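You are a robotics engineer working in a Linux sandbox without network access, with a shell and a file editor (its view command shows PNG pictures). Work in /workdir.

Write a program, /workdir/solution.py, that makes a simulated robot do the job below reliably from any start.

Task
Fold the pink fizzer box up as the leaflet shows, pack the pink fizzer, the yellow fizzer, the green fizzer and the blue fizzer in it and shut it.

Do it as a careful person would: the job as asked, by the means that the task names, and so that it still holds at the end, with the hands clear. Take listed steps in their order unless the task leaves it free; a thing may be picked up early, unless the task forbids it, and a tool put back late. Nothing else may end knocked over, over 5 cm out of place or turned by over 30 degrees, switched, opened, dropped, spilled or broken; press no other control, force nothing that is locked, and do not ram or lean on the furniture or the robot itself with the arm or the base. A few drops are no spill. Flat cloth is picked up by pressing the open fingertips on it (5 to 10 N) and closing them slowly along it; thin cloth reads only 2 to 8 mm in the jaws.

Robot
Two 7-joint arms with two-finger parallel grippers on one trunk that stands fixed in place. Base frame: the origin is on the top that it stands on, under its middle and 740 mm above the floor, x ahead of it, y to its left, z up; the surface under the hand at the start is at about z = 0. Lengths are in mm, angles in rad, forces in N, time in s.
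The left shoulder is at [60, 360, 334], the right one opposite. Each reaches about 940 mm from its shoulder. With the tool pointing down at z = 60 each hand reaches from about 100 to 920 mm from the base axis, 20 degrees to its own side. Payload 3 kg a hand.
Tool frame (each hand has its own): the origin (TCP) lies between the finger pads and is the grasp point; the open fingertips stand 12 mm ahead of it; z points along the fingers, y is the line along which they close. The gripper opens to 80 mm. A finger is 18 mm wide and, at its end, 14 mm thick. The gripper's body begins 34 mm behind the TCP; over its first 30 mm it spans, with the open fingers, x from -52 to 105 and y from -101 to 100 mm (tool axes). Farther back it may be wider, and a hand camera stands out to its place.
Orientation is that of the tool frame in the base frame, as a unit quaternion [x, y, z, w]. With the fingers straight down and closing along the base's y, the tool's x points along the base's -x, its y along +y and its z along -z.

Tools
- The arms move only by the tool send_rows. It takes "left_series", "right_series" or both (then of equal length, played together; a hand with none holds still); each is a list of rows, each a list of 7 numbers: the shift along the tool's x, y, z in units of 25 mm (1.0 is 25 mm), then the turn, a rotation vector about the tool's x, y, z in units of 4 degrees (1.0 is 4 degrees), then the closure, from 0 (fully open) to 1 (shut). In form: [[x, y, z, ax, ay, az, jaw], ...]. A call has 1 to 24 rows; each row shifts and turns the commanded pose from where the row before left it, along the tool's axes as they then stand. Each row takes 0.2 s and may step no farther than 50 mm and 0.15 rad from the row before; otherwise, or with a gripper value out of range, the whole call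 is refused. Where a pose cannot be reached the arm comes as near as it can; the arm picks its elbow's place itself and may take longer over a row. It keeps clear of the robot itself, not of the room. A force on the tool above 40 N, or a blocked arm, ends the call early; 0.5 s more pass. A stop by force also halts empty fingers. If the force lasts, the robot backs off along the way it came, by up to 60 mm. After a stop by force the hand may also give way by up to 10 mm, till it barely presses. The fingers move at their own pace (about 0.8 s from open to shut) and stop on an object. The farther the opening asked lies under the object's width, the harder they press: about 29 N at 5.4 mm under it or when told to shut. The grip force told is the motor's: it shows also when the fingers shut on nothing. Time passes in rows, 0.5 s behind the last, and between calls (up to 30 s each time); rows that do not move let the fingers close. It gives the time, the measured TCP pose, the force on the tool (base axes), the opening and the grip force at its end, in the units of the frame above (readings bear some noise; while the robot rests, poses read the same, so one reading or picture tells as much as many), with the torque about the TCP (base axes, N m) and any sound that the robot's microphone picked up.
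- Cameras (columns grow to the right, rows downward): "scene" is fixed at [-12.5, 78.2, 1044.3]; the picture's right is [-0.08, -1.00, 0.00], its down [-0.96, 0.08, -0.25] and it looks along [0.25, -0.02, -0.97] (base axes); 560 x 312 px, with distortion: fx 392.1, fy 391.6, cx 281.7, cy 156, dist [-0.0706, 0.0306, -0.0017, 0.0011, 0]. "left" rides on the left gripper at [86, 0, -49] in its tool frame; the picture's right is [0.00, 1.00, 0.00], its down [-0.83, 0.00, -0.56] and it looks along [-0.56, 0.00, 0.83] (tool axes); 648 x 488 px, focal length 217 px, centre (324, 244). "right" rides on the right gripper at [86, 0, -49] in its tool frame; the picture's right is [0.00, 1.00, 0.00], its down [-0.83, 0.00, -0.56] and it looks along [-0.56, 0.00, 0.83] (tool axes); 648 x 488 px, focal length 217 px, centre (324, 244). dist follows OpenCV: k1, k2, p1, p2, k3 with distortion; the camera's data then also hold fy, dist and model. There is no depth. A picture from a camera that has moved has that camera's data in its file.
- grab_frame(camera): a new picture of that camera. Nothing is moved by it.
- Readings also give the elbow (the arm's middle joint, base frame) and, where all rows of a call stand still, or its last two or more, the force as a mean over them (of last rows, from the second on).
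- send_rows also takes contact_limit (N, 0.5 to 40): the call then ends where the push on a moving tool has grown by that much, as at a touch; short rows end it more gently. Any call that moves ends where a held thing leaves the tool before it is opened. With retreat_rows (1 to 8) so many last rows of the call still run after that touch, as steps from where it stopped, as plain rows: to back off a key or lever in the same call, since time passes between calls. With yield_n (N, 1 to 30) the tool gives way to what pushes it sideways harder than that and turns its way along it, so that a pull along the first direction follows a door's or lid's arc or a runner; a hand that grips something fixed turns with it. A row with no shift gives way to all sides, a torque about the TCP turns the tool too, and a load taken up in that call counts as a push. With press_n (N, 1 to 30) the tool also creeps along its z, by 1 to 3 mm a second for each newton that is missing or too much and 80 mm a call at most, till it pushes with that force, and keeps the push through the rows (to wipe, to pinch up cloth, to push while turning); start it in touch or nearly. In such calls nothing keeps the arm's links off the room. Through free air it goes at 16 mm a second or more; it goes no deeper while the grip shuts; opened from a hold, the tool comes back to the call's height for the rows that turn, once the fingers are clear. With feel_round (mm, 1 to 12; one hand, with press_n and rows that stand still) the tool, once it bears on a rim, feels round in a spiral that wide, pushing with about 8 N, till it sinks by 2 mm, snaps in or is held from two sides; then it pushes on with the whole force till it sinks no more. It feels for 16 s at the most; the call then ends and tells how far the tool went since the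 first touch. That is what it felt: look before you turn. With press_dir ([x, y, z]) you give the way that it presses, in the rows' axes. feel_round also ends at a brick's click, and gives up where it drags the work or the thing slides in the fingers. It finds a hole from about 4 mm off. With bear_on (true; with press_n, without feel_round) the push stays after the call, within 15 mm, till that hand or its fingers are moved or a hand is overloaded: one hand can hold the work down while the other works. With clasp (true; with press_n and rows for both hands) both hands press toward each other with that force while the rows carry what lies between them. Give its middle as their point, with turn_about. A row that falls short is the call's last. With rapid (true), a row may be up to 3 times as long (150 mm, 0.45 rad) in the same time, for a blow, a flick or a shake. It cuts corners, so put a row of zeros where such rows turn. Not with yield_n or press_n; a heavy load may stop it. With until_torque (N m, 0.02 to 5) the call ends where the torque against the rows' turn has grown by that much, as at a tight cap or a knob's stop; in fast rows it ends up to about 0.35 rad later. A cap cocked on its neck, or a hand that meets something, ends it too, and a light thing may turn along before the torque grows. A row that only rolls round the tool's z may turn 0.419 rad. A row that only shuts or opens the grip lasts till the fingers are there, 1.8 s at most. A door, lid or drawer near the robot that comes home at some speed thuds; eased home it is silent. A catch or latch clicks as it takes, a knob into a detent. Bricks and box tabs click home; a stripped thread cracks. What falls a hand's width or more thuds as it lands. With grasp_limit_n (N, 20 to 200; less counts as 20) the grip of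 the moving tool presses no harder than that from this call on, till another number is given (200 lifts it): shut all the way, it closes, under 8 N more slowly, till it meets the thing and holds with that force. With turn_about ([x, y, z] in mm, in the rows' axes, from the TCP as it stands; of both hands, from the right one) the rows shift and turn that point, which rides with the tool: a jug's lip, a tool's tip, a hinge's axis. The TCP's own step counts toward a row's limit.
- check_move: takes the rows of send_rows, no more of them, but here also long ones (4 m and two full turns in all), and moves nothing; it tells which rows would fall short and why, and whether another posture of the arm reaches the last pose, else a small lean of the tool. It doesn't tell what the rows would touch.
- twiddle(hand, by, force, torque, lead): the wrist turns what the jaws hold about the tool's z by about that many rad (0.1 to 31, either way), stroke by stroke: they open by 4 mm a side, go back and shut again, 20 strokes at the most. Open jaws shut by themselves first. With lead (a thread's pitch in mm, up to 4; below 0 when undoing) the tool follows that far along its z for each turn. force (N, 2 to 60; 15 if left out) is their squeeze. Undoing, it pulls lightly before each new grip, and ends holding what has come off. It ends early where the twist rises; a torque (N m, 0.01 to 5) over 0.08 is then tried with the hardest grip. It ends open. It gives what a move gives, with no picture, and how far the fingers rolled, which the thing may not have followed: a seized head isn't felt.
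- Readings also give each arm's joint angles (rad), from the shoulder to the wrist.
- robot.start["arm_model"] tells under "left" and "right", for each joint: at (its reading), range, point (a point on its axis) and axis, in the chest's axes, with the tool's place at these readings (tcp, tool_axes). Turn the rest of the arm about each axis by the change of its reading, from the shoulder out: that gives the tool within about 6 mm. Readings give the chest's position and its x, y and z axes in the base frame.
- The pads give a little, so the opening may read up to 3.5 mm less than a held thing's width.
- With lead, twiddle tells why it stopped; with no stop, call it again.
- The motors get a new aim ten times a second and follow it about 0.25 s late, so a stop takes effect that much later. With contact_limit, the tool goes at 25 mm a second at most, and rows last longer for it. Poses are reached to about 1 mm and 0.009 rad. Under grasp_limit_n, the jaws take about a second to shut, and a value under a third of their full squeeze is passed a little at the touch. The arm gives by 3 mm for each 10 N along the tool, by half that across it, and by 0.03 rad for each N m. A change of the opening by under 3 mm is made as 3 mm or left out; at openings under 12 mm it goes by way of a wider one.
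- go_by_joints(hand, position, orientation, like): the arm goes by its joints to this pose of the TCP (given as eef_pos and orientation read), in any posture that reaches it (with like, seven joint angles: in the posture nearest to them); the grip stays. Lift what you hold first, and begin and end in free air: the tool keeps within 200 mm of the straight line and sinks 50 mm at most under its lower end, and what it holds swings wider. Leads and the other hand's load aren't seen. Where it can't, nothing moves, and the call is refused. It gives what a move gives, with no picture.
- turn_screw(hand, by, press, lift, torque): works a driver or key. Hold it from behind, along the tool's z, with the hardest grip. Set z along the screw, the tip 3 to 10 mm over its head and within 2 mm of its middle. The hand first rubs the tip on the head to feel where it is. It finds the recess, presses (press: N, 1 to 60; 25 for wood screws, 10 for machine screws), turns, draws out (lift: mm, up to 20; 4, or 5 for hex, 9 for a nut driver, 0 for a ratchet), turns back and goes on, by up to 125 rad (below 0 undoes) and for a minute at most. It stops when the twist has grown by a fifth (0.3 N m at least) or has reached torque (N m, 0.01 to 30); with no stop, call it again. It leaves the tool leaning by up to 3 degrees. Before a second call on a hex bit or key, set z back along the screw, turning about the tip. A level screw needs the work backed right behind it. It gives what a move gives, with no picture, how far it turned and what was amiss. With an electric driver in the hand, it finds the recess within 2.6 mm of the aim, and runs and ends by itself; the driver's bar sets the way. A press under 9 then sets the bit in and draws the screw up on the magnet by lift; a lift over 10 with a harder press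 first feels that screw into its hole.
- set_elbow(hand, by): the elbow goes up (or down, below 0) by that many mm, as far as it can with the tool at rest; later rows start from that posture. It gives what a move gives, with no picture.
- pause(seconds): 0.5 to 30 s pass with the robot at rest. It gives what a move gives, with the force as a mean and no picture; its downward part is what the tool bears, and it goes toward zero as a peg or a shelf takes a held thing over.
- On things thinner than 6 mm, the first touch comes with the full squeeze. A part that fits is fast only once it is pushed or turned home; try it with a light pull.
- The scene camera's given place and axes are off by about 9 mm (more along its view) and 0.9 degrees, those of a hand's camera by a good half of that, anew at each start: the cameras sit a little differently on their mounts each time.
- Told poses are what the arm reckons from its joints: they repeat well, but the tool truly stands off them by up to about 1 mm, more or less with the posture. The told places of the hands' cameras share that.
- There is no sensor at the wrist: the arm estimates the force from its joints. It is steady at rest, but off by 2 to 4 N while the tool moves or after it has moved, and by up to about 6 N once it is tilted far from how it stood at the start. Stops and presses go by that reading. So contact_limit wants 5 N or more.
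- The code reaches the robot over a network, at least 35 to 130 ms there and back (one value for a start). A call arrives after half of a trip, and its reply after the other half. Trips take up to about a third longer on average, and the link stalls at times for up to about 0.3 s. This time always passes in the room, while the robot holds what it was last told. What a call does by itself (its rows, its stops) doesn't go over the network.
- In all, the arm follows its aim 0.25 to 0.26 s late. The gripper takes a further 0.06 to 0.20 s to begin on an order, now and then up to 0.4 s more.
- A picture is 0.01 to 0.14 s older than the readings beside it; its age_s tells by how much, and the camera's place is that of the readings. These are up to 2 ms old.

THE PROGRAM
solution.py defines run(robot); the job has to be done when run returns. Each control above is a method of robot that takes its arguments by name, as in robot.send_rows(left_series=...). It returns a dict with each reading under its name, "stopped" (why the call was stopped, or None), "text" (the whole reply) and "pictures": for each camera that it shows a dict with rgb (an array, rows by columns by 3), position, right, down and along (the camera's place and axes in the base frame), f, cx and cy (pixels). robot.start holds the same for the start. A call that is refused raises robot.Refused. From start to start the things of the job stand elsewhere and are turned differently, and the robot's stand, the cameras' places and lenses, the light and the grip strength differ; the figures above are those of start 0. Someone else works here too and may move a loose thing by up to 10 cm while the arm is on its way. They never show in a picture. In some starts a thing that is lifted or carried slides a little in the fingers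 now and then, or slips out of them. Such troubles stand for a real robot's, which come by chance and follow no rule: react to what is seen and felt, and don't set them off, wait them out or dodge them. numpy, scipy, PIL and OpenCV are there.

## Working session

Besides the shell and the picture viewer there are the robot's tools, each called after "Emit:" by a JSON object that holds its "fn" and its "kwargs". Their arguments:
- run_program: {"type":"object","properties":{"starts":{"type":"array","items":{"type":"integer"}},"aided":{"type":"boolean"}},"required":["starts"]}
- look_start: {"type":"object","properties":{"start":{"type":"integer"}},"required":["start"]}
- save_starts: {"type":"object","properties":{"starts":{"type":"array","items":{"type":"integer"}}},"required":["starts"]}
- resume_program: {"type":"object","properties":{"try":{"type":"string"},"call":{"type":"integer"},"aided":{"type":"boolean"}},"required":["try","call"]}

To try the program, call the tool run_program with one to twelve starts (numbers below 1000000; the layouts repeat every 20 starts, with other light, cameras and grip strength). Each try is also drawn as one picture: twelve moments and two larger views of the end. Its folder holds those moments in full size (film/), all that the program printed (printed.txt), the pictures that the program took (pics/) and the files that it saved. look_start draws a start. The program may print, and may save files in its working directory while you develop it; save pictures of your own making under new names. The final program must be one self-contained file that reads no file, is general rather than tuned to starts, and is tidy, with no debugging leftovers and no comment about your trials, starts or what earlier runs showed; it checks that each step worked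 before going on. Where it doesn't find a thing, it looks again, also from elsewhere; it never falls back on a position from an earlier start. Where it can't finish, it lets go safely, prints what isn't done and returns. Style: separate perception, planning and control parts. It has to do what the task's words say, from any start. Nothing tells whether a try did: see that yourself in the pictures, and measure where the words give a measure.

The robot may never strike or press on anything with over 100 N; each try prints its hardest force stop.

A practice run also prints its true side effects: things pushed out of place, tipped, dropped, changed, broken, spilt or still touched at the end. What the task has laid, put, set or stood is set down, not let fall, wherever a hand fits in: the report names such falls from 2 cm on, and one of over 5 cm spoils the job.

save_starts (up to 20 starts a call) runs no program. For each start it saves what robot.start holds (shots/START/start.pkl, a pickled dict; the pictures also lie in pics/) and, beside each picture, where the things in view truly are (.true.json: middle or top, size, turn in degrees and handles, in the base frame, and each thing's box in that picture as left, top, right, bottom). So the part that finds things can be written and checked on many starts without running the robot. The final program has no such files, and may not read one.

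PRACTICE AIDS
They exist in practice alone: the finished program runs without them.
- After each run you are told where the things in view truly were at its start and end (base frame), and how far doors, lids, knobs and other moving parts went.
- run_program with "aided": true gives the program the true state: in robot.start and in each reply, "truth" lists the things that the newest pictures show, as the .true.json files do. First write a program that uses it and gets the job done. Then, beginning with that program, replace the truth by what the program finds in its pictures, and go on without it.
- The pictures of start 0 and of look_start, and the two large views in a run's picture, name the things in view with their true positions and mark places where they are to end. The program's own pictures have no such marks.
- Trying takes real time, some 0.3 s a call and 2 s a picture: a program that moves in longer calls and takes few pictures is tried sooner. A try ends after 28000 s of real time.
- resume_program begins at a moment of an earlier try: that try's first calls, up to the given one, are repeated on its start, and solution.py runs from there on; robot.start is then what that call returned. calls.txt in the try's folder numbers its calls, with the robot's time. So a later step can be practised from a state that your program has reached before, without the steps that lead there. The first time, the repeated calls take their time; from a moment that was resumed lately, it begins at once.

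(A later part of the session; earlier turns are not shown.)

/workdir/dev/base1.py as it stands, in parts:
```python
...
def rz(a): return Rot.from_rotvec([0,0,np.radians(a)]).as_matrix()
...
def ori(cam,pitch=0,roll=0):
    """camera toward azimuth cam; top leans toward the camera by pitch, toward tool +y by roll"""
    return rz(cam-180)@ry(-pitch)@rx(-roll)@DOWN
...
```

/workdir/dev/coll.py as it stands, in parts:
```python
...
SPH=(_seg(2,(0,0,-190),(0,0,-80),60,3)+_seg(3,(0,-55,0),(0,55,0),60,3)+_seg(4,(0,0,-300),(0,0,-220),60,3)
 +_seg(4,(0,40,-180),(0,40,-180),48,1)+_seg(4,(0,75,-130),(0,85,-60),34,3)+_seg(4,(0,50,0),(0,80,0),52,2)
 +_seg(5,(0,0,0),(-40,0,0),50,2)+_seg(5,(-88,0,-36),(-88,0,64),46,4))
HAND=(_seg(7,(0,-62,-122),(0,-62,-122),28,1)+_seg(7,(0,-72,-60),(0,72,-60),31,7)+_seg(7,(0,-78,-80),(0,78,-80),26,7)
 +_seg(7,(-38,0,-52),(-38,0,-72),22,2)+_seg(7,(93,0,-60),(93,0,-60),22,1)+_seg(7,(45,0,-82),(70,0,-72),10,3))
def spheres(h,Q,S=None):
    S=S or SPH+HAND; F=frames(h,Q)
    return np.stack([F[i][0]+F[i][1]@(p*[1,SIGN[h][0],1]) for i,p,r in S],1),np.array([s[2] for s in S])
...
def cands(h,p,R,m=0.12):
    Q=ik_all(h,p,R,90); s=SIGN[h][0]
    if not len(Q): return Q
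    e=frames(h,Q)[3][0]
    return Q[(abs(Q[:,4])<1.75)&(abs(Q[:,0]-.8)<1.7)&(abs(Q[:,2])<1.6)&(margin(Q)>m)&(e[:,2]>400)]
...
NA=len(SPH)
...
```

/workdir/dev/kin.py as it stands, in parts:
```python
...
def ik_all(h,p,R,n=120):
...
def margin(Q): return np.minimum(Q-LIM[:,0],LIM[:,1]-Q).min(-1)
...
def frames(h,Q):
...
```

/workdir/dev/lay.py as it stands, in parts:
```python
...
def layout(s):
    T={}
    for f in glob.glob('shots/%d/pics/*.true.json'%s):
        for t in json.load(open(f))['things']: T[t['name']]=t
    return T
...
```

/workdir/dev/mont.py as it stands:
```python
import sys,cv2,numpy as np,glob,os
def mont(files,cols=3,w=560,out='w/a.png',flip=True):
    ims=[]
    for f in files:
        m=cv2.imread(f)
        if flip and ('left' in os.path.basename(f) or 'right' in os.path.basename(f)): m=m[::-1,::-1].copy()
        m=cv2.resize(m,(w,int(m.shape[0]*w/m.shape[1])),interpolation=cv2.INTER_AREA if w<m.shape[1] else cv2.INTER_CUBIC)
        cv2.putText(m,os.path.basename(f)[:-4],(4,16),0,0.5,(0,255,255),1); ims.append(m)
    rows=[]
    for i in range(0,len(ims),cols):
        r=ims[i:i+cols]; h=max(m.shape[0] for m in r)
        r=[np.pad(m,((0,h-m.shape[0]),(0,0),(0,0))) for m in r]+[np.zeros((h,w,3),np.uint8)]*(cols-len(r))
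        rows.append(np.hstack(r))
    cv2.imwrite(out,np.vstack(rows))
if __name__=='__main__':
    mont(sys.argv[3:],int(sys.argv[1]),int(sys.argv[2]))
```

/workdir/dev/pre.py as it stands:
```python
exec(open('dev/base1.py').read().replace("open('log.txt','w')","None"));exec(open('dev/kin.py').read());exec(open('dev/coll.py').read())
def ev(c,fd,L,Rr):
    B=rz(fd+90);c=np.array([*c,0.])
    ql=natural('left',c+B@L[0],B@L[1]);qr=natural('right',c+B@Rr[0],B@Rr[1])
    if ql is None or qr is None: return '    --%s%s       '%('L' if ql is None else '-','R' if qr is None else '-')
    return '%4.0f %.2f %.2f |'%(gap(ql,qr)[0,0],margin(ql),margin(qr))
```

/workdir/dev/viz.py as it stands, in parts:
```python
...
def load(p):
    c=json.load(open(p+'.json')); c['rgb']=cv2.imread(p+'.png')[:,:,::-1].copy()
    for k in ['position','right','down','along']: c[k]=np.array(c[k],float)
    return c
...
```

```bash
cd /workdir && cat > dev/t.py <<'EOF'
exec(open('dev/pre.py').read())
S=SPH+HAND
def rep(q):
    a,r=spheres('right',q); a=a[0]
    d1=np.hypot(a[:,0]-60,a[:,1]+360)-r; d1[:9]=999; d2=np.hypot(a[:,0],a[:,1])-r
    D=np.linalg.norm(a[:NA-6,None]-a[None,NA:],axis=-1)-r[:NA-6,None]-r[NA:]; i,j=np.unravel_index(D.argmin(),D.shape)
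    print(np.round(q,2).tolist(),'base %.0f'%d1.min(),S[d1.argmin()][:2],a[d1.argmin()],'post %.0f'%d2.min(),S[d2.argmin()][:2],a[d2.argmin()],'self %.0f'%D.min(),S[i][:2],S[NA+j][:2])
q=np.array([-0.87,0.18,1.66,2.91,-0.88,0.27,-3.51]); rep(q)
p,R=[x[0] for x in frames('right',q)[7]]; print(p,R[:,0])
Q=ik_all('right',p+rz(-155)@[40,0,0],R,400); rep(Q[np.argmin(((Q-q)**2).sum(1))])
for q in [[-0.83,0.63,1.53,2.87,-1.37,0.66,-3.19],[-0.78,0.61,1.46,2.80,-1.33,0.64,-3.27]]: rep(np.array(q))
for d in[280,300,320,340,360,380]:
    print(d,[ '%.2f'%margin(cands('right',np.array([60+d*.6,-360+d*.8,z]),ori(-90),-1)).max() for z in(12,50,100,150,200)])
EOF
python3 dev/t.py; python3 dev/mont.py 1 800 $(ls runs/032_start11/pics/*scene.png | tail -1)
```

```text
[-0.87, 0.18, 1.66, 2.91, -0.88, 0.27, -3.51] base 130 (4, array([   0.,   40., -180.])) [ 183.7 -232.7  468.6] post 175 (7, array([ 93.,   0., -60.])) [197.3  -0.1 155.4] self 28 (4, array([ 0., 50.,  0.])) (7, array([   0.,  -62., -122.]))
[240.9 -82.5  95.7] [-0.4  0.9 -0. ]
[-1.05, 0.26, 1.84, 2.98, -1.07, 0.32, -3.32] base 101 (4, array([   0.,   75., -130.])) [ 142.2 -253.2  418. ] post 140 (7, array([ 93.,   0., -60.])) [161.  -17.  155.4] self 35 (4, array([ 0., 50.,  0.])) (7, array([   0.,  -62., -122.]))
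[-0.83, 0.63, 1.53, 2.87, -1.37, 0.66, -3.19] base 130 (4, array([   0.,   75., -130.])) [ 202.6 -279.2  398.6] post 164 (7, array([ 93.,   0., -60.])) [186.   -3.4 155.9] self 41 (4, array([ 0., 50.,  0.])) (7, array([   0.,  -62., -122.]))
[-0.78, 0.61, 1.46, 2.8, -1.33, 0.64, -3.27] base 150 (4, array([   0.,   75., -130.])) [ 218.5 -267.   398.5] post 189 (7, array([  0., -72., -60.])) [ 191.1 -108.7  149.8] self 37 (4, array([ 0., 50.,  0.])) (7, array([   0.,  -62., -122.]))
280 ['0.30', '0.13', '0.07', '0.06', '0.09']
300 ['0.26', '0.19', '0.13', '0.13', '0.15']
320 ['0.30', '0.24', '0.17', '0.19', '0.21']
340 ['0.35', '0.30', '0.26', '0.25', '0.27']
360 ['0.40', '0.35', '0.32', '0.31', '0.33']
380 ['0.46', '0.41', '0.38', '0.37', '0.39']
```

View /workdir/w/a.png

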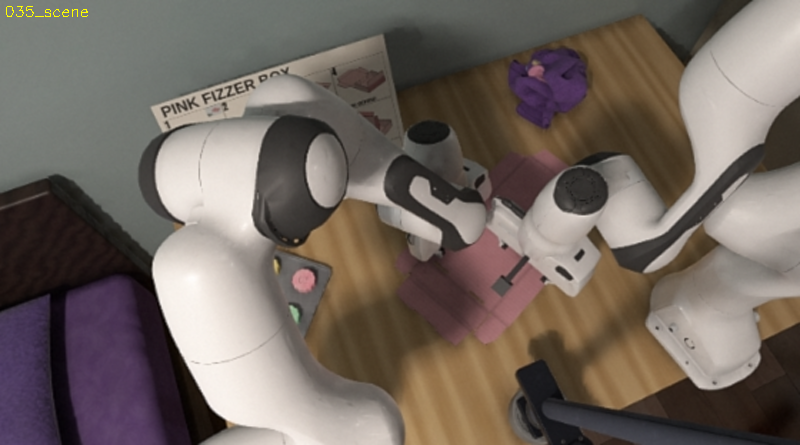

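```bash
cd /workdir && python3 -c "
import json
for s in range(20): print(s,[int(x) for x in json.load(open('shots/%d/pics/000_scene.json'%s))['position']],end='; ')
"; python3 dev/mont.py 3 520 runs/003_start13/pics/0{0[1-9],1,2}*_left.png runs/002_start0/pics/0{05,08,10,12}_right.png 2>&1 | tail -1; ls runs/003_start13/pics runs/004_start0/pics | grep png | tr '\n' ' '
```

```text
0 [-12, 78, 1044]; 1 [18, 18, 1067]; 2 [175, 930, 392]; 3 [43, 176, 1037]; 4 [-75, 138, 984]; 5 [26, 18, 1021]; 6 [25, -1, 1086]; 7 [12, 91, 1063]; 8 [23, 95, 1005]; 9 [-22, -94, 1041]; 10 [46, 547, 756]; 11 [-13, 263, 1008]; 12 [35, 781, 724]; 13 [51, 49, 1069]; 14 [39, 785, 653]; 15 [55, -229, 880]; 16 [-5, 761, 700]; 17 [-36, 682, 822]; 18 [-63, 851, 425]; 19 [-85, -306, 824]; TypeError: 'NoneType' object is not subscriptable
000_left.png 000_right.png 000_scene.png 004_left.png 006_left.png 009_left.png 018_scene.png 019_left.png 000_left.png 000_right.png 000_scene.png 005_left.png 008_left.png 010_left.png 012_left.png 016_left.png 
```

```bash
cd /workdir; ls; ls dev; cat dev/base1.py; cat dev/ops1.py; cat dev/mk dev/lg
```

```text
dev
pics
runs
shots
solution.py
start0
w
base0.py
base1.py
coll.py
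e1.py
e2.py
e3.py
e4.py
e5.py
e6.py
e7.py
hv.py
kin.py
kin0.py
lay.py
lg
mk
mont.py
ops1.py
pre.py
t.py
viz.py
import numpy as np, cv2, pickle
from scipy.spatial.transform import Rotation as Rot
np.set_printoptions(precision=1,suppress=True,linewidth=200)
DOWN=np.diag([-1.,1,-1])
LOG=open('log.txt','w')
def log(*a): print(*a,file=LOG,flush=True)
def rx(a): return Rot.from_rotvec([np.radians(a),0,0]).as_matrix()
def ry(a): return Rot.from_rotvec([0,np.radians(a),0]).as_matrix()
def rz(a): return Rot.from_rotvec([0,0,np.radians(a)]).as_matrix()
def cs(a): return np.cos(np.radians(a))
def sn(a): return np.sin(np.radians(a))
SH={'left side':'Ls','right side':'Rs','left front ear':'LFe','right front ear':'RFe','left back ear':'LBe','right back ear':'RBe','front wall':'fw','wall top':'wt','inner wall':'iw','back wall':'bw','lid':'lid','left lid wing':'Lw','right lid wing':'Rw','lid flap':'fl'}
def ori(cam,pitch=0,roll=0):
    """camera toward azimuth cam; top leans toward the camera by pitch, toward tool +y by roll"""
    return rz(cam-180)@ry(-pitch)@rx(-roll)@DOWN
def at(p,R,pt=(0,0,12)): return np.array(p,float)-R@np.array(pt,float),R
class Bot:
    def __init__(s,robot):
        s.r=robot; s.last=robot.start
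        s.jaw={h:1-min(80,round(s.last[h+'_width']))/80 for h in('left','right')}
        s.cmd={h:s.pose(h) for h in s.jaw}; s.c=np.zeros(3); s.B=np.eye(3); s.truth=robot.start.get('truth',[])
    def frame(s):
        t=[t for t in s.truth if t['name']=='pink fizzer box'][0]
        s.c=np.array([*t['centre'][:2],0.]); s.B=rz(t['yaw'])
    def world(s): s.c=np.zeros(3); s.B=np.eye(3)
    def pose(s,h):
        return np.array(s.last[h+'_eef_pos'],float),Rot.from_quat(s.last[h+'_orientation']).as_matrix()
    def local(s,h,pt=(0,0,12)):
        p,R=s.pose(h); return s.B.T@(p+R@pt-s.c)
    def aim(s,h):
        p,R=s.cmd[h]; return s.B.T@(p-s.c),s.B.T@R
    def rows(s,h,way,step=40,ang=0.13):
        p,R=s.cmd[h]; out=[]
        for w in way:
            q=s.c+s.B@np.array(w[0],float); Q=s.B@w[1]
            if len(w)>2: s.jaw[h]=1-w[2]/80
            rv=Rot.from_matrix(R.T@Q).as_rotvec()
            n=int(max(1,np.ceil(np.linalg.norm(q-p)/step),np.ceil(np.linalg.norm(rv)/ang)))
            for i in range(n):
                out.append([float(x) for x in[*(R.T@(q-p)/n/25),*(np.degrees(rv)/n/4),s.jaw[h]]])
                R=R@Rot.from_rotvec(rv/n).as_matrix()
            p=q
        s.cmd[h]=(p,R)
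        return out
    def go(s,h,way,step=40,ang=0.13,soft=False,other=None,**kw):
        rows={h:s.rows(h,way,step,ang)}; n=len(rows[h])
        if other is not None:
            g='left' if h=='right' else 'right'; p,R=s.aim(g)
            rows[g]=s.rows(g,[(p+np.array(other)*(i+1)/n,R) for i in range(n)])
        for i in range(0,n,24):
            s.last=s.r.send_rows(**{k+'_series':v[i:i+24] for k,v in rows.items()},**kw)
            s.truth=s.last.get('truth',s.truth)
            for l in s.last['text'].split('\n'):
                if not l.startswith(('left_','right_','chest','time_s','left joints','right joints','stops so')): log('   !',l)
            if s.last['stopped'] or 'out of reach' in s.last['text']:
                for k in(s.cmd if s.last['stopped'] else rows): s.cmd[k]=s.pose(k)
                if 'contact_limit' not in kw and not soft: s.st('ABORT'); jq(s); s.look('scene'); s.look(h); raise SystemExit
                return False
        return True
    def F(s,h): return s.B.T@s.last[h+'_ft_force']
    def shift(s,h,d,**kw):
        p,R=s.aim(h); return s.go(h,[(p+d,R)],**kw)
    def grip(s,h,w): return s.go(h,[(*s.aim(h),w)])
    def look(s,c):
        r=s.r.grab_frame(camera=c); s.truth=r.get('truth',[]); return r['pictures'][c]
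    def st(s,tag,h=None,pt=(0,0,12),both=False):
        o=[]
        for t in s.truth:
            if t['name']=='pink fizzer box': o.append('box%s/%g/%g'%(t['centre'],t['yaw'],t['tilt']))
            elif 'now' in t and abs(t['now'])>0.5: o.append('%s=%g'%(SH[t['name'][16:]],t['now']))
        hs=''.join(' %s%s F%s'%(k[0],s.local(k,pt if k==h or h is None else (0,0,12)),s.B.T@s.last[k+'_ft_force']) for k in([h] if h and not both else s.jaw))
        log(tag,hs,*sorted(o))
K=2.8
OTHER={'left':'right','right':'left'}
def ang(b,n): return [t for t in b.truth if SH.get(t['name'][16:])==n][0]['now']
def U(az): return np.array([cs(az),sn(az),0.])
Z=np.array([0,0,1.])
def W(b,pose): return b.c+b.B@pose[0],b.B@pose[1]
def up(b,h,z=110):
    p,R=b.aim(h)
    if p[2]<z-1: b.go(h,[(np.array([p[0],p[1],z]),R)])
def joint_to(b,h,p,R,q):
    Q=ik_all(h,p,R,300); q=Q[np.argmin(((Q-q)**2).sum(1))]
    b.last=b.r.go_by_joints(hand=h,position=[float(x) for x in p],orientation=[float(x) for x in Rot.from_matrix(R).as_quat()],like=[float(x) for x in q])
    b.truth=b.last.get('truth',b.truth); b.cmd[h]=(p,R)
    e=abs(q-b.last[h+'_joint angles']).max()
    if e>.1 or b.last['stopped']: log('  joint_to off',e,b.last['stopped'])
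def park(b,h,z=130):
    s=1 if h=='left' else -1; p=np.array([330,s*330,300.])
    if np.linalg.norm(b.cmd[h][0]-p)<5: return
    up(b,h,z); joint_to(b,h,p,ori(90*s),natural(h,p,ori(90*s)))
def pick(b,H,Wk,only=None):
    best=None
    for ih,hp in enumerate(H):
      for iw,wp in enumerate(Wk):
        for w in([only] if only else OTHER):
            a,c=[W(b,hp)],[W(b,x) for x in wp]
            r=best_tracks(*((a,c) if w=='right' else(c,a)))
            if r and(best is None or r[0]>best[0]): best=(r[0],w,ih,iw,r[1],r[2])
    log('pick',best[1:4],'gap %.0f'%best[5])
    return best[1:5]
def over(b,h,pose,q,w,z=110):
    joint_to(b,h,*W(b,(np.array([*pose[0][:2],z]),pose[1])),q); b.jaw[h]=1-w/80
def hpose(xy,cam,pitch=10,top=3): return at([*xy,top+.35+5.5*abs(sn(pitch))],ori(cam,pitch))
def press(b,h,pose,P=25):
    p,R=pose; b.go(h,[(p+4*Z,R)],step=25); b.go(h,[(p-Z*P/K,R)],step=1.5)
def epose(o,az,side,w,roll,x,z):
    return at(np.array([*o,0.])+U(az)*x+z*Z,ori(az+90*side,0,side*roll),(0,side*w/2,12))
def setup(b,H,paths,w,P=22,hw=80,only=None):
    for h in OTHER: park(b,h)
    b.frame()
    h,ih,i,q=pick(b,H,paths,only); g=OTHER[h]
    over(b,g,H[ih],q[g],hw); press(b,g,H[ih],P)
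    over(b,h,paths[i][0],q[h],w,max(90,paths[i][0][0][2])); jq(b)
    return h,i
def arcs(o,az,L,w,angles,roll=4):
    return [[epose(o,az,s,w,roll,L+30,70)]+[epose(o,az,s,w,roll,(L-8)*cs(a),(L-8)*sn(a)) for a in angles] for s in(1,-1)]
def repress(b,g,P,lat=np.zeros(3)):
    for i in range(3):
        d=(b.F(g)-lat-Z*P)/K
        if np.linalg.norm(d)<2: break
        b.shift(g,d,step=1.5,soft=True)
def crack(b,h,side,o,az,L,N=19,top=34,P=21,Fz=8,w=80,step=1.5):
    u=U(az); A=(0,side*w/2,12); roll=np.degrees(3.3/(w+14)); E=lambda x,z:epose(o,az,side,w,roll,x,z); g=OTHER[h]
    for attempt in range(5):
        b.go(h,[(b.aim(h)[0]+u*12+Z*3,b.aim(h)[1])]*(attempt>0)+[E(L+8,12),E(L+4,5)],step=15); repress(b,g,P)
        if not b.go(h,[E(L+2.5,-1)],step=1.5,soft=True): continue
        z0=b.local(h,A)[2]-Fz/K; x=L-3
        if not b.go(h,[E(x,z0)],step=1.5,soft=True): continue
        for n in [N*.7,N]:
            x-=(n-b.F(h)@u)/2.4; d=(b.F(g)+u*n*.6-Z*P)/K; z0-=(Fz-b.F(h)[2])/K*(n<N)
            if not b.go(h,[E(x,z0)]*2,step=1.2,other=d,soft=True): break
        else:
            b.st('push',h,A,1); z0+=Fz/K
            d=(b.local(h,A)-[*o,0])@u-L; r=x-d
            ok=b.go(h,[E(d+L*cs(t)-(L-r),z0+L*sn(t)) for t in np.linspace(0,top,int(top*L/57.3/step)+1)],soft=True); b.st('top',h,A,1)
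            if ok and b.F(h)@u>3: break
    b.shift(h,u*20,step=5); b.st('released',h,A); repress(b,g,16)
    return d
def fold(b,h,side,o,az,L,a0,a1,w=40,pre=2,marks=(45,90,120,135)):
    u=U(az); A=(0,side*w/2,12); E=lambda x,z,r:epose(o,az,side,w,r,x,z)
    def P(a):
        roll=np.interp(a,[a0,a0+25,80,112],[8,20,20,10]); d=np.interp(a,[a0,a0+25],[min(8,L*sn(a0)-3),8])
        if a+roll<90:
            x,z=L*cs(a)+1.5*sn(a)-d*sn(roll),1.5+L*sn(a)-1.5*cs(a)-d*cs(roll)
        else: x,z=(L-d)*cs(a)+1.5*sn(a),1.5+(L-d)*sn(a)-1.5*cs(a)
        return E(x-pre*(a<90),z,roll)
    p,R=P(a0); b.go(h,[(p+u*10+4*Z,R)],step=25); b.go(h,[(p+u*8,R),(p,R)],step=3); t0=a0
    for a in [x for x in marks if a0<x<a1]+[a1]:
        n=int((a-t0)*L/57.3/4)+1
        b.go(h,[P(t) for t in np.linspace(t0,a,n+1)[1:]]); b.st('a%g'%a,h,A); t0=a
    return P
def overview(b):
    park(b,'left')
    b.world(); b.go('right',[(np.array([330,-230,330.]),ori(-90))]); b.go('right',[(np.array([320,-40,330.]),ori(-90,-34))])
    b.look('right'); b.frame(); log(len(b.truth),[t['name'][16:] for t in b.truth])
cat dev/base1.py dev/kin.py dev/coll.py dev/ops1.py dev/$1.py > solution.py
cut -c1-220 $(ls -d runs/* | tail -1)/log.txt
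```

```bash
cd /workdir; cat dev/kin.py dev/coll.py dev/e6.py dev/lay.py dev/viz.py dev/mont.py
```

```text
SHOULDER={'left':np.array([60,360,334.]),'right':np.array([60,-360,334.])}
SIGN={'left':np.array([-1,1,-1,1,-1,1,-1.]),'right':np.ones(7)}
LIM=np.array([[-2.862,2.862],[-1.728,1.728],[-2.862,2.862],[0.105,3.037],[-2.862,2.862],[-0.576,3.124],[-3.648,2.077]])
def ik_all(h,p,R,n=120):
    sg=SIGN[h]; q7=np.linspace(*LIM[6],n)*sg[6]
    z=R[:,2]; u=np.outer(np.cos(q7),R[:,0])-np.outer(np.sin(q7),R[:,1]); a6=np.cross(z,u)
    W=p-207*z+88*u-SHOULDER[h]; L=np.linalg.norm(W,axis=1); d=W/L[:,None]
    e,f=np.hypot(82.5,316),np.hypot(82.5,384); al,be=np.arctan2(82.5,316),np.arctan2(82.5,384)
    out=[]
    with np.errstate(invalid='ignore'):
        q4=al+be+np.arccos((L*L-e*e-f*f)/(2*e*f))
        g=q4-np.arctan2(82.5+f*np.sin(q4-be),316+f*np.cos(q4-be))
        A,B=d@z,-(d*u).sum(1)
        for s6 in(1,-1):
            q6=np.arctan2(B,A)+s6*np.arccos(np.cos(g)/np.hypot(A,B)); q6=(q6+1.5)%(2*np.pi)-1.5
            a5=np.outer(np.cos(q6),z)-np.sin(q6)[:,None]*u
            a4=np.cross(d,a5)/np.sin(g)[:,None]
            a3=np.cos(q4)[:,None]*a5-np.sin(q4)[:,None]*np.cross(a4,a5)
            q5=np.arctan2((np.cross(a4,a6)*a5).sum(1),(a4*a6).sum(1))
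            for s2 in(1,-1):
                q2=s2*np.arccos(a3[:,2]); q1=np.arctan2(s2*a3[:,1],s2*a3[:,0])
                a2=np.c_[-np.sin(q1),np.cos(q1),0*q1]
                q3=np.arctan2((np.cross(a2,a4)*a3).sum(1),(a2*a4).sum(1))
                out.append(np.c_[q1,q2,q3,q4,q5,q6,q7]*sg)
    Q=np.vstack(out); Q=Q[np.isfinite(Q).all(1)]
    return Q[margin(Q)>0]
def margin(Q): return np.minimum(Q-LIM[:,0],LIM[:,1]-Q).min(-1)
PTS=np.array([[0,0,0],[0,0,0],[0,0,316],[82.5,0,316],[0,0,700],[0,0,700],[-88,0,807.]])
def frames(h,Q):
    Q=np.atleast_2d(Q)*SIGN[h]; n=len(Q); R=np.tile(np.eye(3),(n,1,1)); o=np.tile(SHOULDER[h],(n,1)); F=[]
    for i in range(7):
        if i: o=o+R@(PTS[i]-PTS[i-1])
        c,s=np.cos(Q[:,i]),np.sin(Q[:,i]); M=np.zeros((n,3,3))
        if i%2==0: M[:,0,0]=M[:,1,1]=c; M[:,1,0]=s; M[:,0,1]=-s; M[:,2,2]=1
        else: M[:,0,0]=M[:,2,2]=c; M[:,0,2]=s; M[:,2,0]=-s; M[:,1,1]=1
        R=R@M; F.append((o,R))
    F.append((o+100*R[:,:,2],R))
    return F
def _seg(i,a,b,r,n): return [(i,np.array(a)+(np.array(b)-np.array(a))*t,r) for t in np.linspace(0,1,n)]
SPH=(_seg(2,(0,0,-190),(0,0,-80),60,3)+_seg(3,(0,-55,0),(0,55,0),60,3)+_seg(4,(0,0,-300),(0,0,-220),60,3)
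 +_seg(4,(0,40,-180),(0,40,-180),48,1)+_seg(4,(0,75,-130),(0,85,-60),34,3)+_seg(4,(0,50,0),(0,80,0),52,2)
 +_seg(5,(0,0,0),(-40,0,0),50,2)+_seg(5,(-88,0,-36),(-88,0,64),46,4))
HAND=(_seg(7,(0,-62,-122),(0,-62,-122),28,1)+_seg(7,(0,-72,-60),(0,72,-60),31,7)+_seg(7,(0,-78,-80),(0,78,-80),26,7)
 +_seg(7,(-38,0,-52),(-38,0,-72),22,2)+_seg(7,(93,0,-60),(93,0,-60),22,1)+_seg(7,(45,0,-82),(70,0,-72),10,3))
def spheres(h,Q,S=None):
    S=S or SPH+HAND; F=frames(h,Q)
    return np.stack([F[i][0]+F[i][1]@(p*[1,SIGN[h][0],1]) for i,p,r in S],1),np.array([s[2] for s in S])
def gap(ql,qr):
    a,ra=spheres('left',ql); b,rb=spheres('right',qr)
    return (np.linalg.norm(a[:,None,:,None]-b[None,:,None],axis=-1)-ra[:,None]-rb).min((2,3))
def natural(h,p,R,q3=0):
    Q=ik_all(h,p,R,300); Q=Q[(abs(Q[:,4])<2.0)&(abs(Q[:,0]-.8)<1.6)]
    if not len(Q): return None
    return Q[np.argmin(abs(Q[:,2]-q3)+.3*abs(Q[:,4]))]
def closest(ql,qr):
    a,ra=spheres('left',ql); b,rb=spheres('right',qr); S=SPH+HAND
    D=np.linalg.norm(a[0][:,None]-b[0][None],axis=-1)-ra[:,None]-rb; i,j=np.unravel_index(D.argmin(),D.shape)
    return '%.0f L%d%s R%d%s'%(D.min(),S[i][0],S[i][1],S[j][0],S[j][1])
def jq(b):
    ql,qr=[np.array(b.last[h+'_joint angles']) for h in('left','right')]
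    log('   q',*['%.2f'%x for x in ql],'|',*['%.2f'%x for x in qr],'gap',closest(ql,qr))
def cands(h,p,R,m=0.12):
    Q=ik_all(h,p,R,90); s=SIGN[h][0]
    if not len(Q): return Q
    e=frames(h,Q)[3][0]
    return Q[(abs(Q[:,4])<1.75)&(abs(Q[:,0]-.8)<1.7)&(abs(Q[:,2])<1.6)&(margin(Q)>m)&(e[:,2]>400)]
def best_pair(L,Rr):
    ql,qr=cands('left',*L),cands('right',*Rr)
    if not len(ql) or not len(qr): return None
    G=gap(ql,qr); S=np.minimum(G,60)+sum(60*np.minimum(margin(q),.4).reshape(sh)-4*abs(q[:,4]).reshape(sh)-4*abs(q[:,2]).reshape(sh) for q,sh in[(ql,(-1,1)),(qr,(1,-1))])
    i,j=np.unravel_index(S.argmax(),S.shape)
    return ql[i],qr[j],G[i,j]
def tracks(h,poses):
    T=[cands(h,*poses[0])]
    for p,R in poses[1:]:
        Q=ik_all(h,p,R,200)
        if not len(Q) or not len(T[0]): return None
        T.append(Q[((T[-1][:,None]-Q[None])**2).sum(-1).argmin(1)])
    T=np.array(T); ok=(margin(T).min(0)>.08)&((abs(np.diff(T,axis=0)).max((0,2))<1.3) if len(T)>1 else True)
    return T[:,ok] if ok.any() else None
NA=len(SPH)
def gap2(ql,qr):
    a,ra=spheres('left',ql); b,rb=spheres('right',qr)
    A=a.reshape(-1,3);B=b.reshape(-1,3)
    D=np.sqrt(np.maximum((A*A).sum(1)[:,None]+(B*B).sum(1)-2*A@B.T,0)).reshape(len(a),len(ra),len(b),len(rb))-ra[:,None,None]-rb
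    D[:,NA:,:,NA:]+=1000
    return D.min((1,3))
def best_tracks(PL,PR):
    tl,tr=tracks('left',PL),tracks('right',PR)
    if tl is None or tr is None: return None
    G=np.min([gap2(tl[min(k,len(tl)-1)],tr[min(k,len(tr)-1)]) for k in range(max(len(tl),len(tr)))],0)
    f=lambda t:80*np.minimum(margin(t).min(0),.4)-4*abs(t[...,4]).max(0)-4*abs(t[...,2]).max(0)
    S=np.minimum(G,55)+f(tl)[:,None]+f(tr); i,j=np.unravel_index(S.argmax(),S.shape)
    return S.max(),dict(left=tl[0,i],right=tr[0,j]),G[i,j]
def run(robot):
    b=Bot(robot)
    b.go('right',[([330,-260,330],rz(90)@DOWN)])
    b.go('left',[([330,260,330],rz(-90)@DOWN)])
    overview(b); h='right'
    H=hpose((0,0),90,0); b.go(h,[(H[0]+60*Z,H[1])]); press(b,h,H,12)
    b.shift(h,b.B.T@[48,-50,0],step=3,soft=True); up(b,h)
    for s,az,n,only in[(1,0,'Rs','right'),(-1,180,'Ls','left')]:
        h,i=setup(b,[hpose((-64*s,0),az+180,18)] if s==1 else [hpose((-66*s,0),az+180,3)],arcs((81.5*s,0),az,43.5,80,[0,35]),80,only=only)
        d=crack(b,h,1-2*i,(81.5*s,0),az,43.5); b.jaw[h]=1-20/80; b.shift(h,U(az)*30,step=8)
        if ang(b,n)<4: return
        P=fold(b,h,1-2*i,((82.5+d)*s,0),az,43.5,ang(b,n),70,w=20)
        b.go(h,[P(25)],step=8); b.shift(h,Z*25); b.shift(h,U(az)*50+Z*20); jq(b)
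        park(b,h)
    for h in OTHER: park(b,h)
    b.st('end')
import json,glob,numpy as np
def layout(s):
    T={}
    for f in glob.glob('shots/%d/pics/*.true.json'%s):
        for t in json.load(open(f))['things']: T[t['name']]=t
    return T
if __name__=='__main__':
    import cv2
    half=[(0,-167),(78,-167),(78,-128),(114,-128),(123,-109),(125,-71),(125,71),(123,102),(114,121),(80,122),(112,162),(112,235),(100,249),(77,255),(71,255),(60,290),(0,290)]
    OUT=np.array(half+[(-x,y) for x,y in half[::-1]],float)
    ims=[]
    for s in range(20):
        T=layout(s); m=np.full((230,330,3),255,np.uint8)
        px=lambda P:np.int32(np.c_[175-P[:,1]*.28,205-P[:,0]*.28])
        def rot(a): a=np.radians(a); return np.array([[np.cos(a),-np.sin(a)],[np.sin(a),np.cos(a)]])
        o=[]
        for n,t in T.items():
            if 'size' in t and 'centre' in t:
                P=np.array([[1,1],[1,-1],[-1,-1],[-1,1]])*np.array(t['size'][:2])/2
                if n=='pink fizzer box': cv2.fillPoly(m,[px(OUT@rot(t['yaw']).T+t['centre'][:2])],(200,170,255))
                cv2.polylines(m,[px(P@rot(t['yaw']).T+t['centre'][:2])],True,(0,0,0))
                if not n.endswith('fizzer'): o.append('%s %s %d'%(n[-7:],[int(x) for x in t['centre'][:2]],t['yaw']))
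        for c,r in [((45,360),100),((45,-360),100),((0,0),48)]: cv2.circle(m,tuple(int(v) for v in px(np.array([c],float))[0]),int(r*.28),(255,0,0))
        cv2.putText(m,str(s),(4,16),0,.5,(0,0,255)); m[0]=m[:,0]=128; ims.append(m); print(s,*sorted(o),sep=' | ')
    cv2.imwrite('w/a.png',np.vstack([np.hstack(ims[i:i+4]) for i in range(0,20,4)]))
import cv2,numpy as np,json
def load(p):
    c=json.load(open(p+'.json')); c['rgb']=cv2.imread(p+'.png')[:,:,::-1].copy()
    for k in ['position','right','down','along']: c[k]=np.array(c[k],float)
    return c
def proj(c,P):
    d=np.asarray(P,float)-c['position']; z=d@c['along']; x=d@c['right']/z; y=d@c['down']/z
    if 'dist' in c:
        k1,k2,p1,p2,k3=c['dist']; r=x*x+y*y; g=1+k1*r+k2*r*r+k3*r**3
        x,y=x*g+2*p1*x*y+p2*(r+2*x*x),y*g+p1*(r+2*y*y)+2*p2*x*y
    return np.stack([c['cx']+c['f']*x,c['cy']+c.get('fy',c['f'])*y],-1)
def ortho(c,ctr,yaw,xr,yr,s,z=3):
    xs=np.arange(xr[0],xr[1],1/s); ys=np.arange(yr[1],yr[0],-1/s)
    X,Y=np.meshgrid(xs,ys); a=np.radians(yaw)
    P=np.stack([ctr[0]+np.cos(a)*X-np.sin(a)*Y,ctr[1]+np.sin(a)*X+np.cos(a)*Y,X*0+z],-1)
    uv=proj(c,P).astype(np.float32)-.5
    return cv2.remap(c['rgb'],uv[...,0],uv[...,1],cv2.INTER_CUBIC)[:,:,::-1].copy()
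import sys,cv2,numpy as np,glob,os
def mont(files,cols=3,w=560,out='w/a.png',flip=True):
    ims=[]
    for f in files:
        m=cv2.imread(f)
        if flip and ('left' in os.path.basename(f) or 'right' in os.path.basename(f)): m=m[::-1,::-1].copy()
        m=cv2.resize(m,(w,int(m.shape[0]*w/m.shape[1])),interpolation=cv2.INTER_AREA if w<m.shape[1] else cv2.INTER_CUBIC)
        cv2.putText(m,os.path.basename(f)[:-4],(4,16),0,0.5,(0,255,255),1); ims.append(m)
    rows=[]
    for i in range(0,len(ims),cols):
        r=ims[i:i+cols]; h=max(m.shape[0] for m in r)
        r=[np.pad(m,((0,h-m.shape[0]),(0,0),(0,0))) for m in r]+[np.zeros((h,w,3),np.uint8)]*(cols-len(r))
        rows.append(np.hstack(r))
    cv2.imwrite(out,np.vstack(rows))
if __name__=='__main__':
    mont(sys.argv[3:],int(sys.argv[1]),int(sys.argv[2]))
```

Emit:
{"fn": "look_start", "kwargs": {"start": 13}}

```text
time_s: 0.0
left_eef_pos: [437.2, 537.8, 267.4]
left_orientation: [0.0, 1.0, 0.0, 0.0]
left_ft_force: [0.0, 0.0, 0.0]
left_wrist_torque: [0.0, 0.0, 0.0]
left_width: 79.9
left_gripper_force: 0.0
left_joint angles: [-0.454, -0.307, 0.012, 2.581, 0.005, 0.867, -0.445]
left_elbow: [45.1, 352.1, 660.0]
right_eef_pos: [550.0, 72.8, 241.4]
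right_orientation: [-0.002, 1.0, -0.001, -0.001]
right_ft_force: [0.0, 0.0, 0.0]
right_wrist_torque: [0.0, 0.0, 0.0]
right_width: 79.9
right_gripper_force: 0.1
right_joint angles: [0.649, 0.407, 0.084, 1.751, -0.04, 0.99, 0.745]
right_elbow: [215.1, -232.9, 592.0]
chest position: [-0.1, 0.0, 334.1]
chest axes: [[1.0, 0.0, 0.0], [0.0, 1.0, 0.0], [0.0, 0.0, 1.0]]
pictures: runs/033_start13/pics/000_scene.png, runs/033_start13/pics/000_right.png, runs/033_start13/pics/000_left.png
```

```bash
cd /workdir; ls w pics runs | head -100; python3 -c "
import sys; sys.path.insert(0,'dev')
from lay import layout
for n,t in layout(13).items(): print(n,{k:v for k,v in t.items() if k not in('name','box')})
"
```

```text
pics:

runs:
002_start0
003_start13
004_start0
005_start13
006_start13
007_start13
008_start13
009_start13
010_start13
011_start13
012_start13
013_start13
014_start13
015_start13
016_start13
017_start2
018_start2
019_start2
020_start2
021_start2
022_start2
023_start2
024_start2
025_start2
026_start2
027_start2
028_start2
029_start2
030_start2
031_start11
032_start11
033_start13

w:
a.png
b.png
pink fizzer box {'centre': [327.0, -59.0, 2.0], 'size': [163.0, 148.0, 3.0], 'yaw': 171.0, 'tilt': 0, 'foot_top_z': [0.0, 3.0]}
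pink fizzer {'centre': [332.0, 333.0, 13.0], 'size': [44.0, 44.0, 17.0], 'yaw': 94.0, 'tilt': 0, 'foot_top_z': [4.0, 21.0]}
pink fizzer box inside {'top': [327.0, -61.0, 3.0], 'size': [136.0, 111.0], 'yaw': 171.0}
yellow fizzer {'centre': [327.0, 409.0, 13.0], 'size': [44.0, 44.0, 17.0], 'yaw': 94.0, 'tilt': 0, 'foot_top_z': [4.0, 21.0]}
green fizzer {'centre': [256.0, 328.0, 13.0], 'size': [44.0, 44.0, 17.0], 'yaw': 94.0, 'tilt': 0, 'foot_top_z': [4.0, 21.0]}
blue fizzer {'centre': [251.0, 404.0, 13.0], 'size': [44.0, 44.0, 17.0], 'yaw': 94.0, 'tilt': 0, 'foot_top_z': [4.0, 21.0]}
fizzer box leaflet {'centre': [599.0, 249.0, 133.0], 'size': [420.0, 193.0, 265.0], 'yaw': -88.0, 'tilt': 0, 'foot_top_z': [0.0, 265.0]}
pink fizzer box left front ear {'centre': [443.0, 22.0, 2.0], 'handles': [[438.0, 44.0, 2.0]], 'moves': 'turns', 'axis': [0.99, -0.15, 0.0], 'pivot': [440.0, -5.0, 2.0], 'now': -0.0, 'shut_open': [90.0, 0.0]}
pink fizzer box left side {'centre': [429.0, -75.0, 2.0], 'moves': 'turns', 'axis': [-0.15, -0.99, 0.0], 'pivot': [407.0, -72.0, 2.0], 'now': 0.0, 'shut_open': [90.0, 0.0]}
pink fizzer box inner wall {'centre': [349.0, 84.0, 2.0], 'handles': [[351.0, 97.0, 2.0]], 'moves': 'turns', 'axis': [0.99, -0.15, 0.0], 'pivot': [345.0, 63.0, 2.0], 'now': 0.0, 'shut_open': [90.0, 0.0]}
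pink fizzer box wall top {'centre': [345.0, 60.0, 2.0], 'moves': 'turns', 'axis': [0.99, -0.15, 0.0], 'pivot': [344.0, 56.0, 2.0], 'now': -0.0, 'shut_open': [90.0, 0.0]}
pink fizzer box front wall {'centre': [341.0, 35.0, 2.0], 'moves': 'turns', 'axis': [0.99, -0.15, 0.0], 'pivot': [338.0, 14.0, 2.0], 'now': -0.0, 'shut_open': [90.0, 0.0]}
fizzer tray {'centre': [292.0, 368.0, 6.0], 'size': [160.0, 160.0, 11.0], 'yaw': 94.0, 'tilt': 0, 'foot_top_z': [0.0, 11.0]}
pink fizzer box left back ear {'centre': [414.0, -169.0, 2.0], 'handles': [[403.0, -186.0, 2.0]], 'moves': 'turns', 'axis': [-0.99, 0.15, 0.0], 'pivot': [419.0, -145.0, 2.0], 'now': 0.0, 'shut_open': [90.0, 0.0]}
pink fizzer box right front ear {'centre': [240.0, 53.0, 2.0], 'handles': [[247.0, 73.0, 2.0]], 'moves': 'turns', 'axis': [0.99, -0.15, 0.0], 'pivot': [235.0, 26.0, 2.0], 'now': -0.0, 'shut_open': [90.0, 0.0]}
pink fizzer box back wall {'centre': [312.0, -154.0, 2.0], 'moves': 'turns', 'axis': [-0.99, 0.15, 0.0], 'pivot': [316.0, -133.0, 2.0], 'now': -0.0, 'shut_open': [90.0, 0.0]}
```

View /workdir/runs/033_start13/pics/000_scene.png

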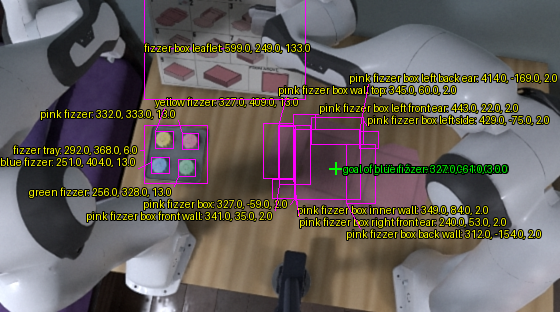

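```bash
cd /workdir; python3 -c "
import sys; sys.path.insert(0,'dev')
from lay import layout
import numpy as np
for s in (0,2,11):
  T=layout(s); b=T['pink fizzer box']; a=np.radians(b['yaw']); R=np.array([[np.cos(a),-np.sin(a)],[np.sin(a),np.cos(a)]])
  for n,t in T.items():
    if 'handles' in t: print(s,n,[(R.T@(np.array(h[:2])-b['centre'][:2])).round(0) for h in t['handles']])
"; ls runs/013_start13 runs/013_start13/pics; cat runs/016_start13/calls.txt | head -30
```

```text
0 pink fizzer box right front ear [array([  99., -118.])]
0 pink fizzer box right back ear [array([ 99., 113.])]
0 pink fizzer box inner wall [array([   0., -159.])]
2 pink fizzer box left back ear [array([-94., 114.])]
2 pink fizzer box left lid wing [array([-103.,  198.])]
2 pink fizzer box left front ear [array([ -94., -119.])]
2 pink fizzer box lid flap [array([  1., 281.])]
11 pink fizzer box left back ear [array([-93., 113.])]
11 pink fizzer box left front ear [array([ -95., -119.])]
11 pink fizzer box left lid wing [array([-102.,  199.])]
runs/013_start13:
calls.txt
film
film.png
log.txt
pics
printed.txt
solution.py

runs/013_start13/pics:
015_right.json
015_right.png
019_scene.json
019_scene.png
020_right.json
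020_right.png
1 3.2 s send_rows
2 6.4 s send_rows
3 6.4 s grab_frame
4 8.4 s send_rows
5 9.8 s send_rows
6 11.4 s send_rows
7 16.6 s send_rows
8 17.4 s send_rows
9 18.3 s send_rows
10 19.7 s send_rows
11 21.3 s send_rows
12 24.3 s send_rows
13 25.0 s send_rows
14 26.0 s send_rows
15 27.4 s send_rows
16 29.0 s send_rows
17 30.7 s send_rows
18 31.5 s send_rows
19 32.5 s send_rows
20 33.9 s send_rows
21 35.6 s send_rows
22 40.2 s send_rows
23 41.0 s send_rows
24 42.1 s send_rows
25 43.5 s send_rows
26 45.3 s send_rows
27 49.1 s send_rows
28 49.9 s send_rows
29 50.8 s send_rows
30 52.2 s send_rows
```

```bash
cd /workdir; ls runs/002_start0/pics runs/003_start13/pics runs/004_start0/pics | grep png; sed -n '/^def run/,$p' runs/016_start13/solution.py
```

```text
000_left.png
000_right.png
000_scene.png
003_right.png
005_right.png
008_right.png
010_right.png
012_right.png
017_left.png
019_left.png
021_right.png
024_right.png
026_right.png
027_scene.png
000_left.png
000_right.png
000_scene.png
004_left.png
006_left.png
009_left.png
018_scene.png
019_left.png
000_left.png
000_right.png
000_scene.png
005_left.png
008_left.png
010_left.png
012_left.png
016_left.png
def run(robot):
    b=Bot(robot); b.frame(); h='right'
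    sg=1
    for P,step,pn in [(6,2,0),(6,4,0),(6,8,0),(12,2,0),(12,3,0),(6,2,1),(6,4,1),(6,8,1),(10,8,1),(3,8,0)]:
        hold(b,h,(0,30),90,P=P); b.st('held',h)
        p,R=b.aim(h); t=b.last['time_s']
        ok=b.go(h,[(p+[0,sg*45,0],R)],step=step,soft=True,**({'press_n':P} if pn else {})); sg=-sg
        b.st('P%g step%g pn%d ok%d t%.1f'%(P,step,pn,ok,b.last['time_s']-t),h)
        b.cmd[h]=b.pose(h) if pn else b.cmd[h]
        up(b,h,40); log('err',b.pose(h)[0]-b.cmd[h][0]); b.cmd[h]=b.pose(h); b.frame()
```

```bash
cd /workdir; python3 dev/mont.py 3 520 runs/002_start0/pics/017_left.png runs/002_start0/pics/019_left.png runs/003_start13/pics/004_left.png runs/003_start13/pics/006_left.png runs/003_start13/pics/009_left.png runs/002_start0/pics/003_right.png
```

```text
(no output)
```

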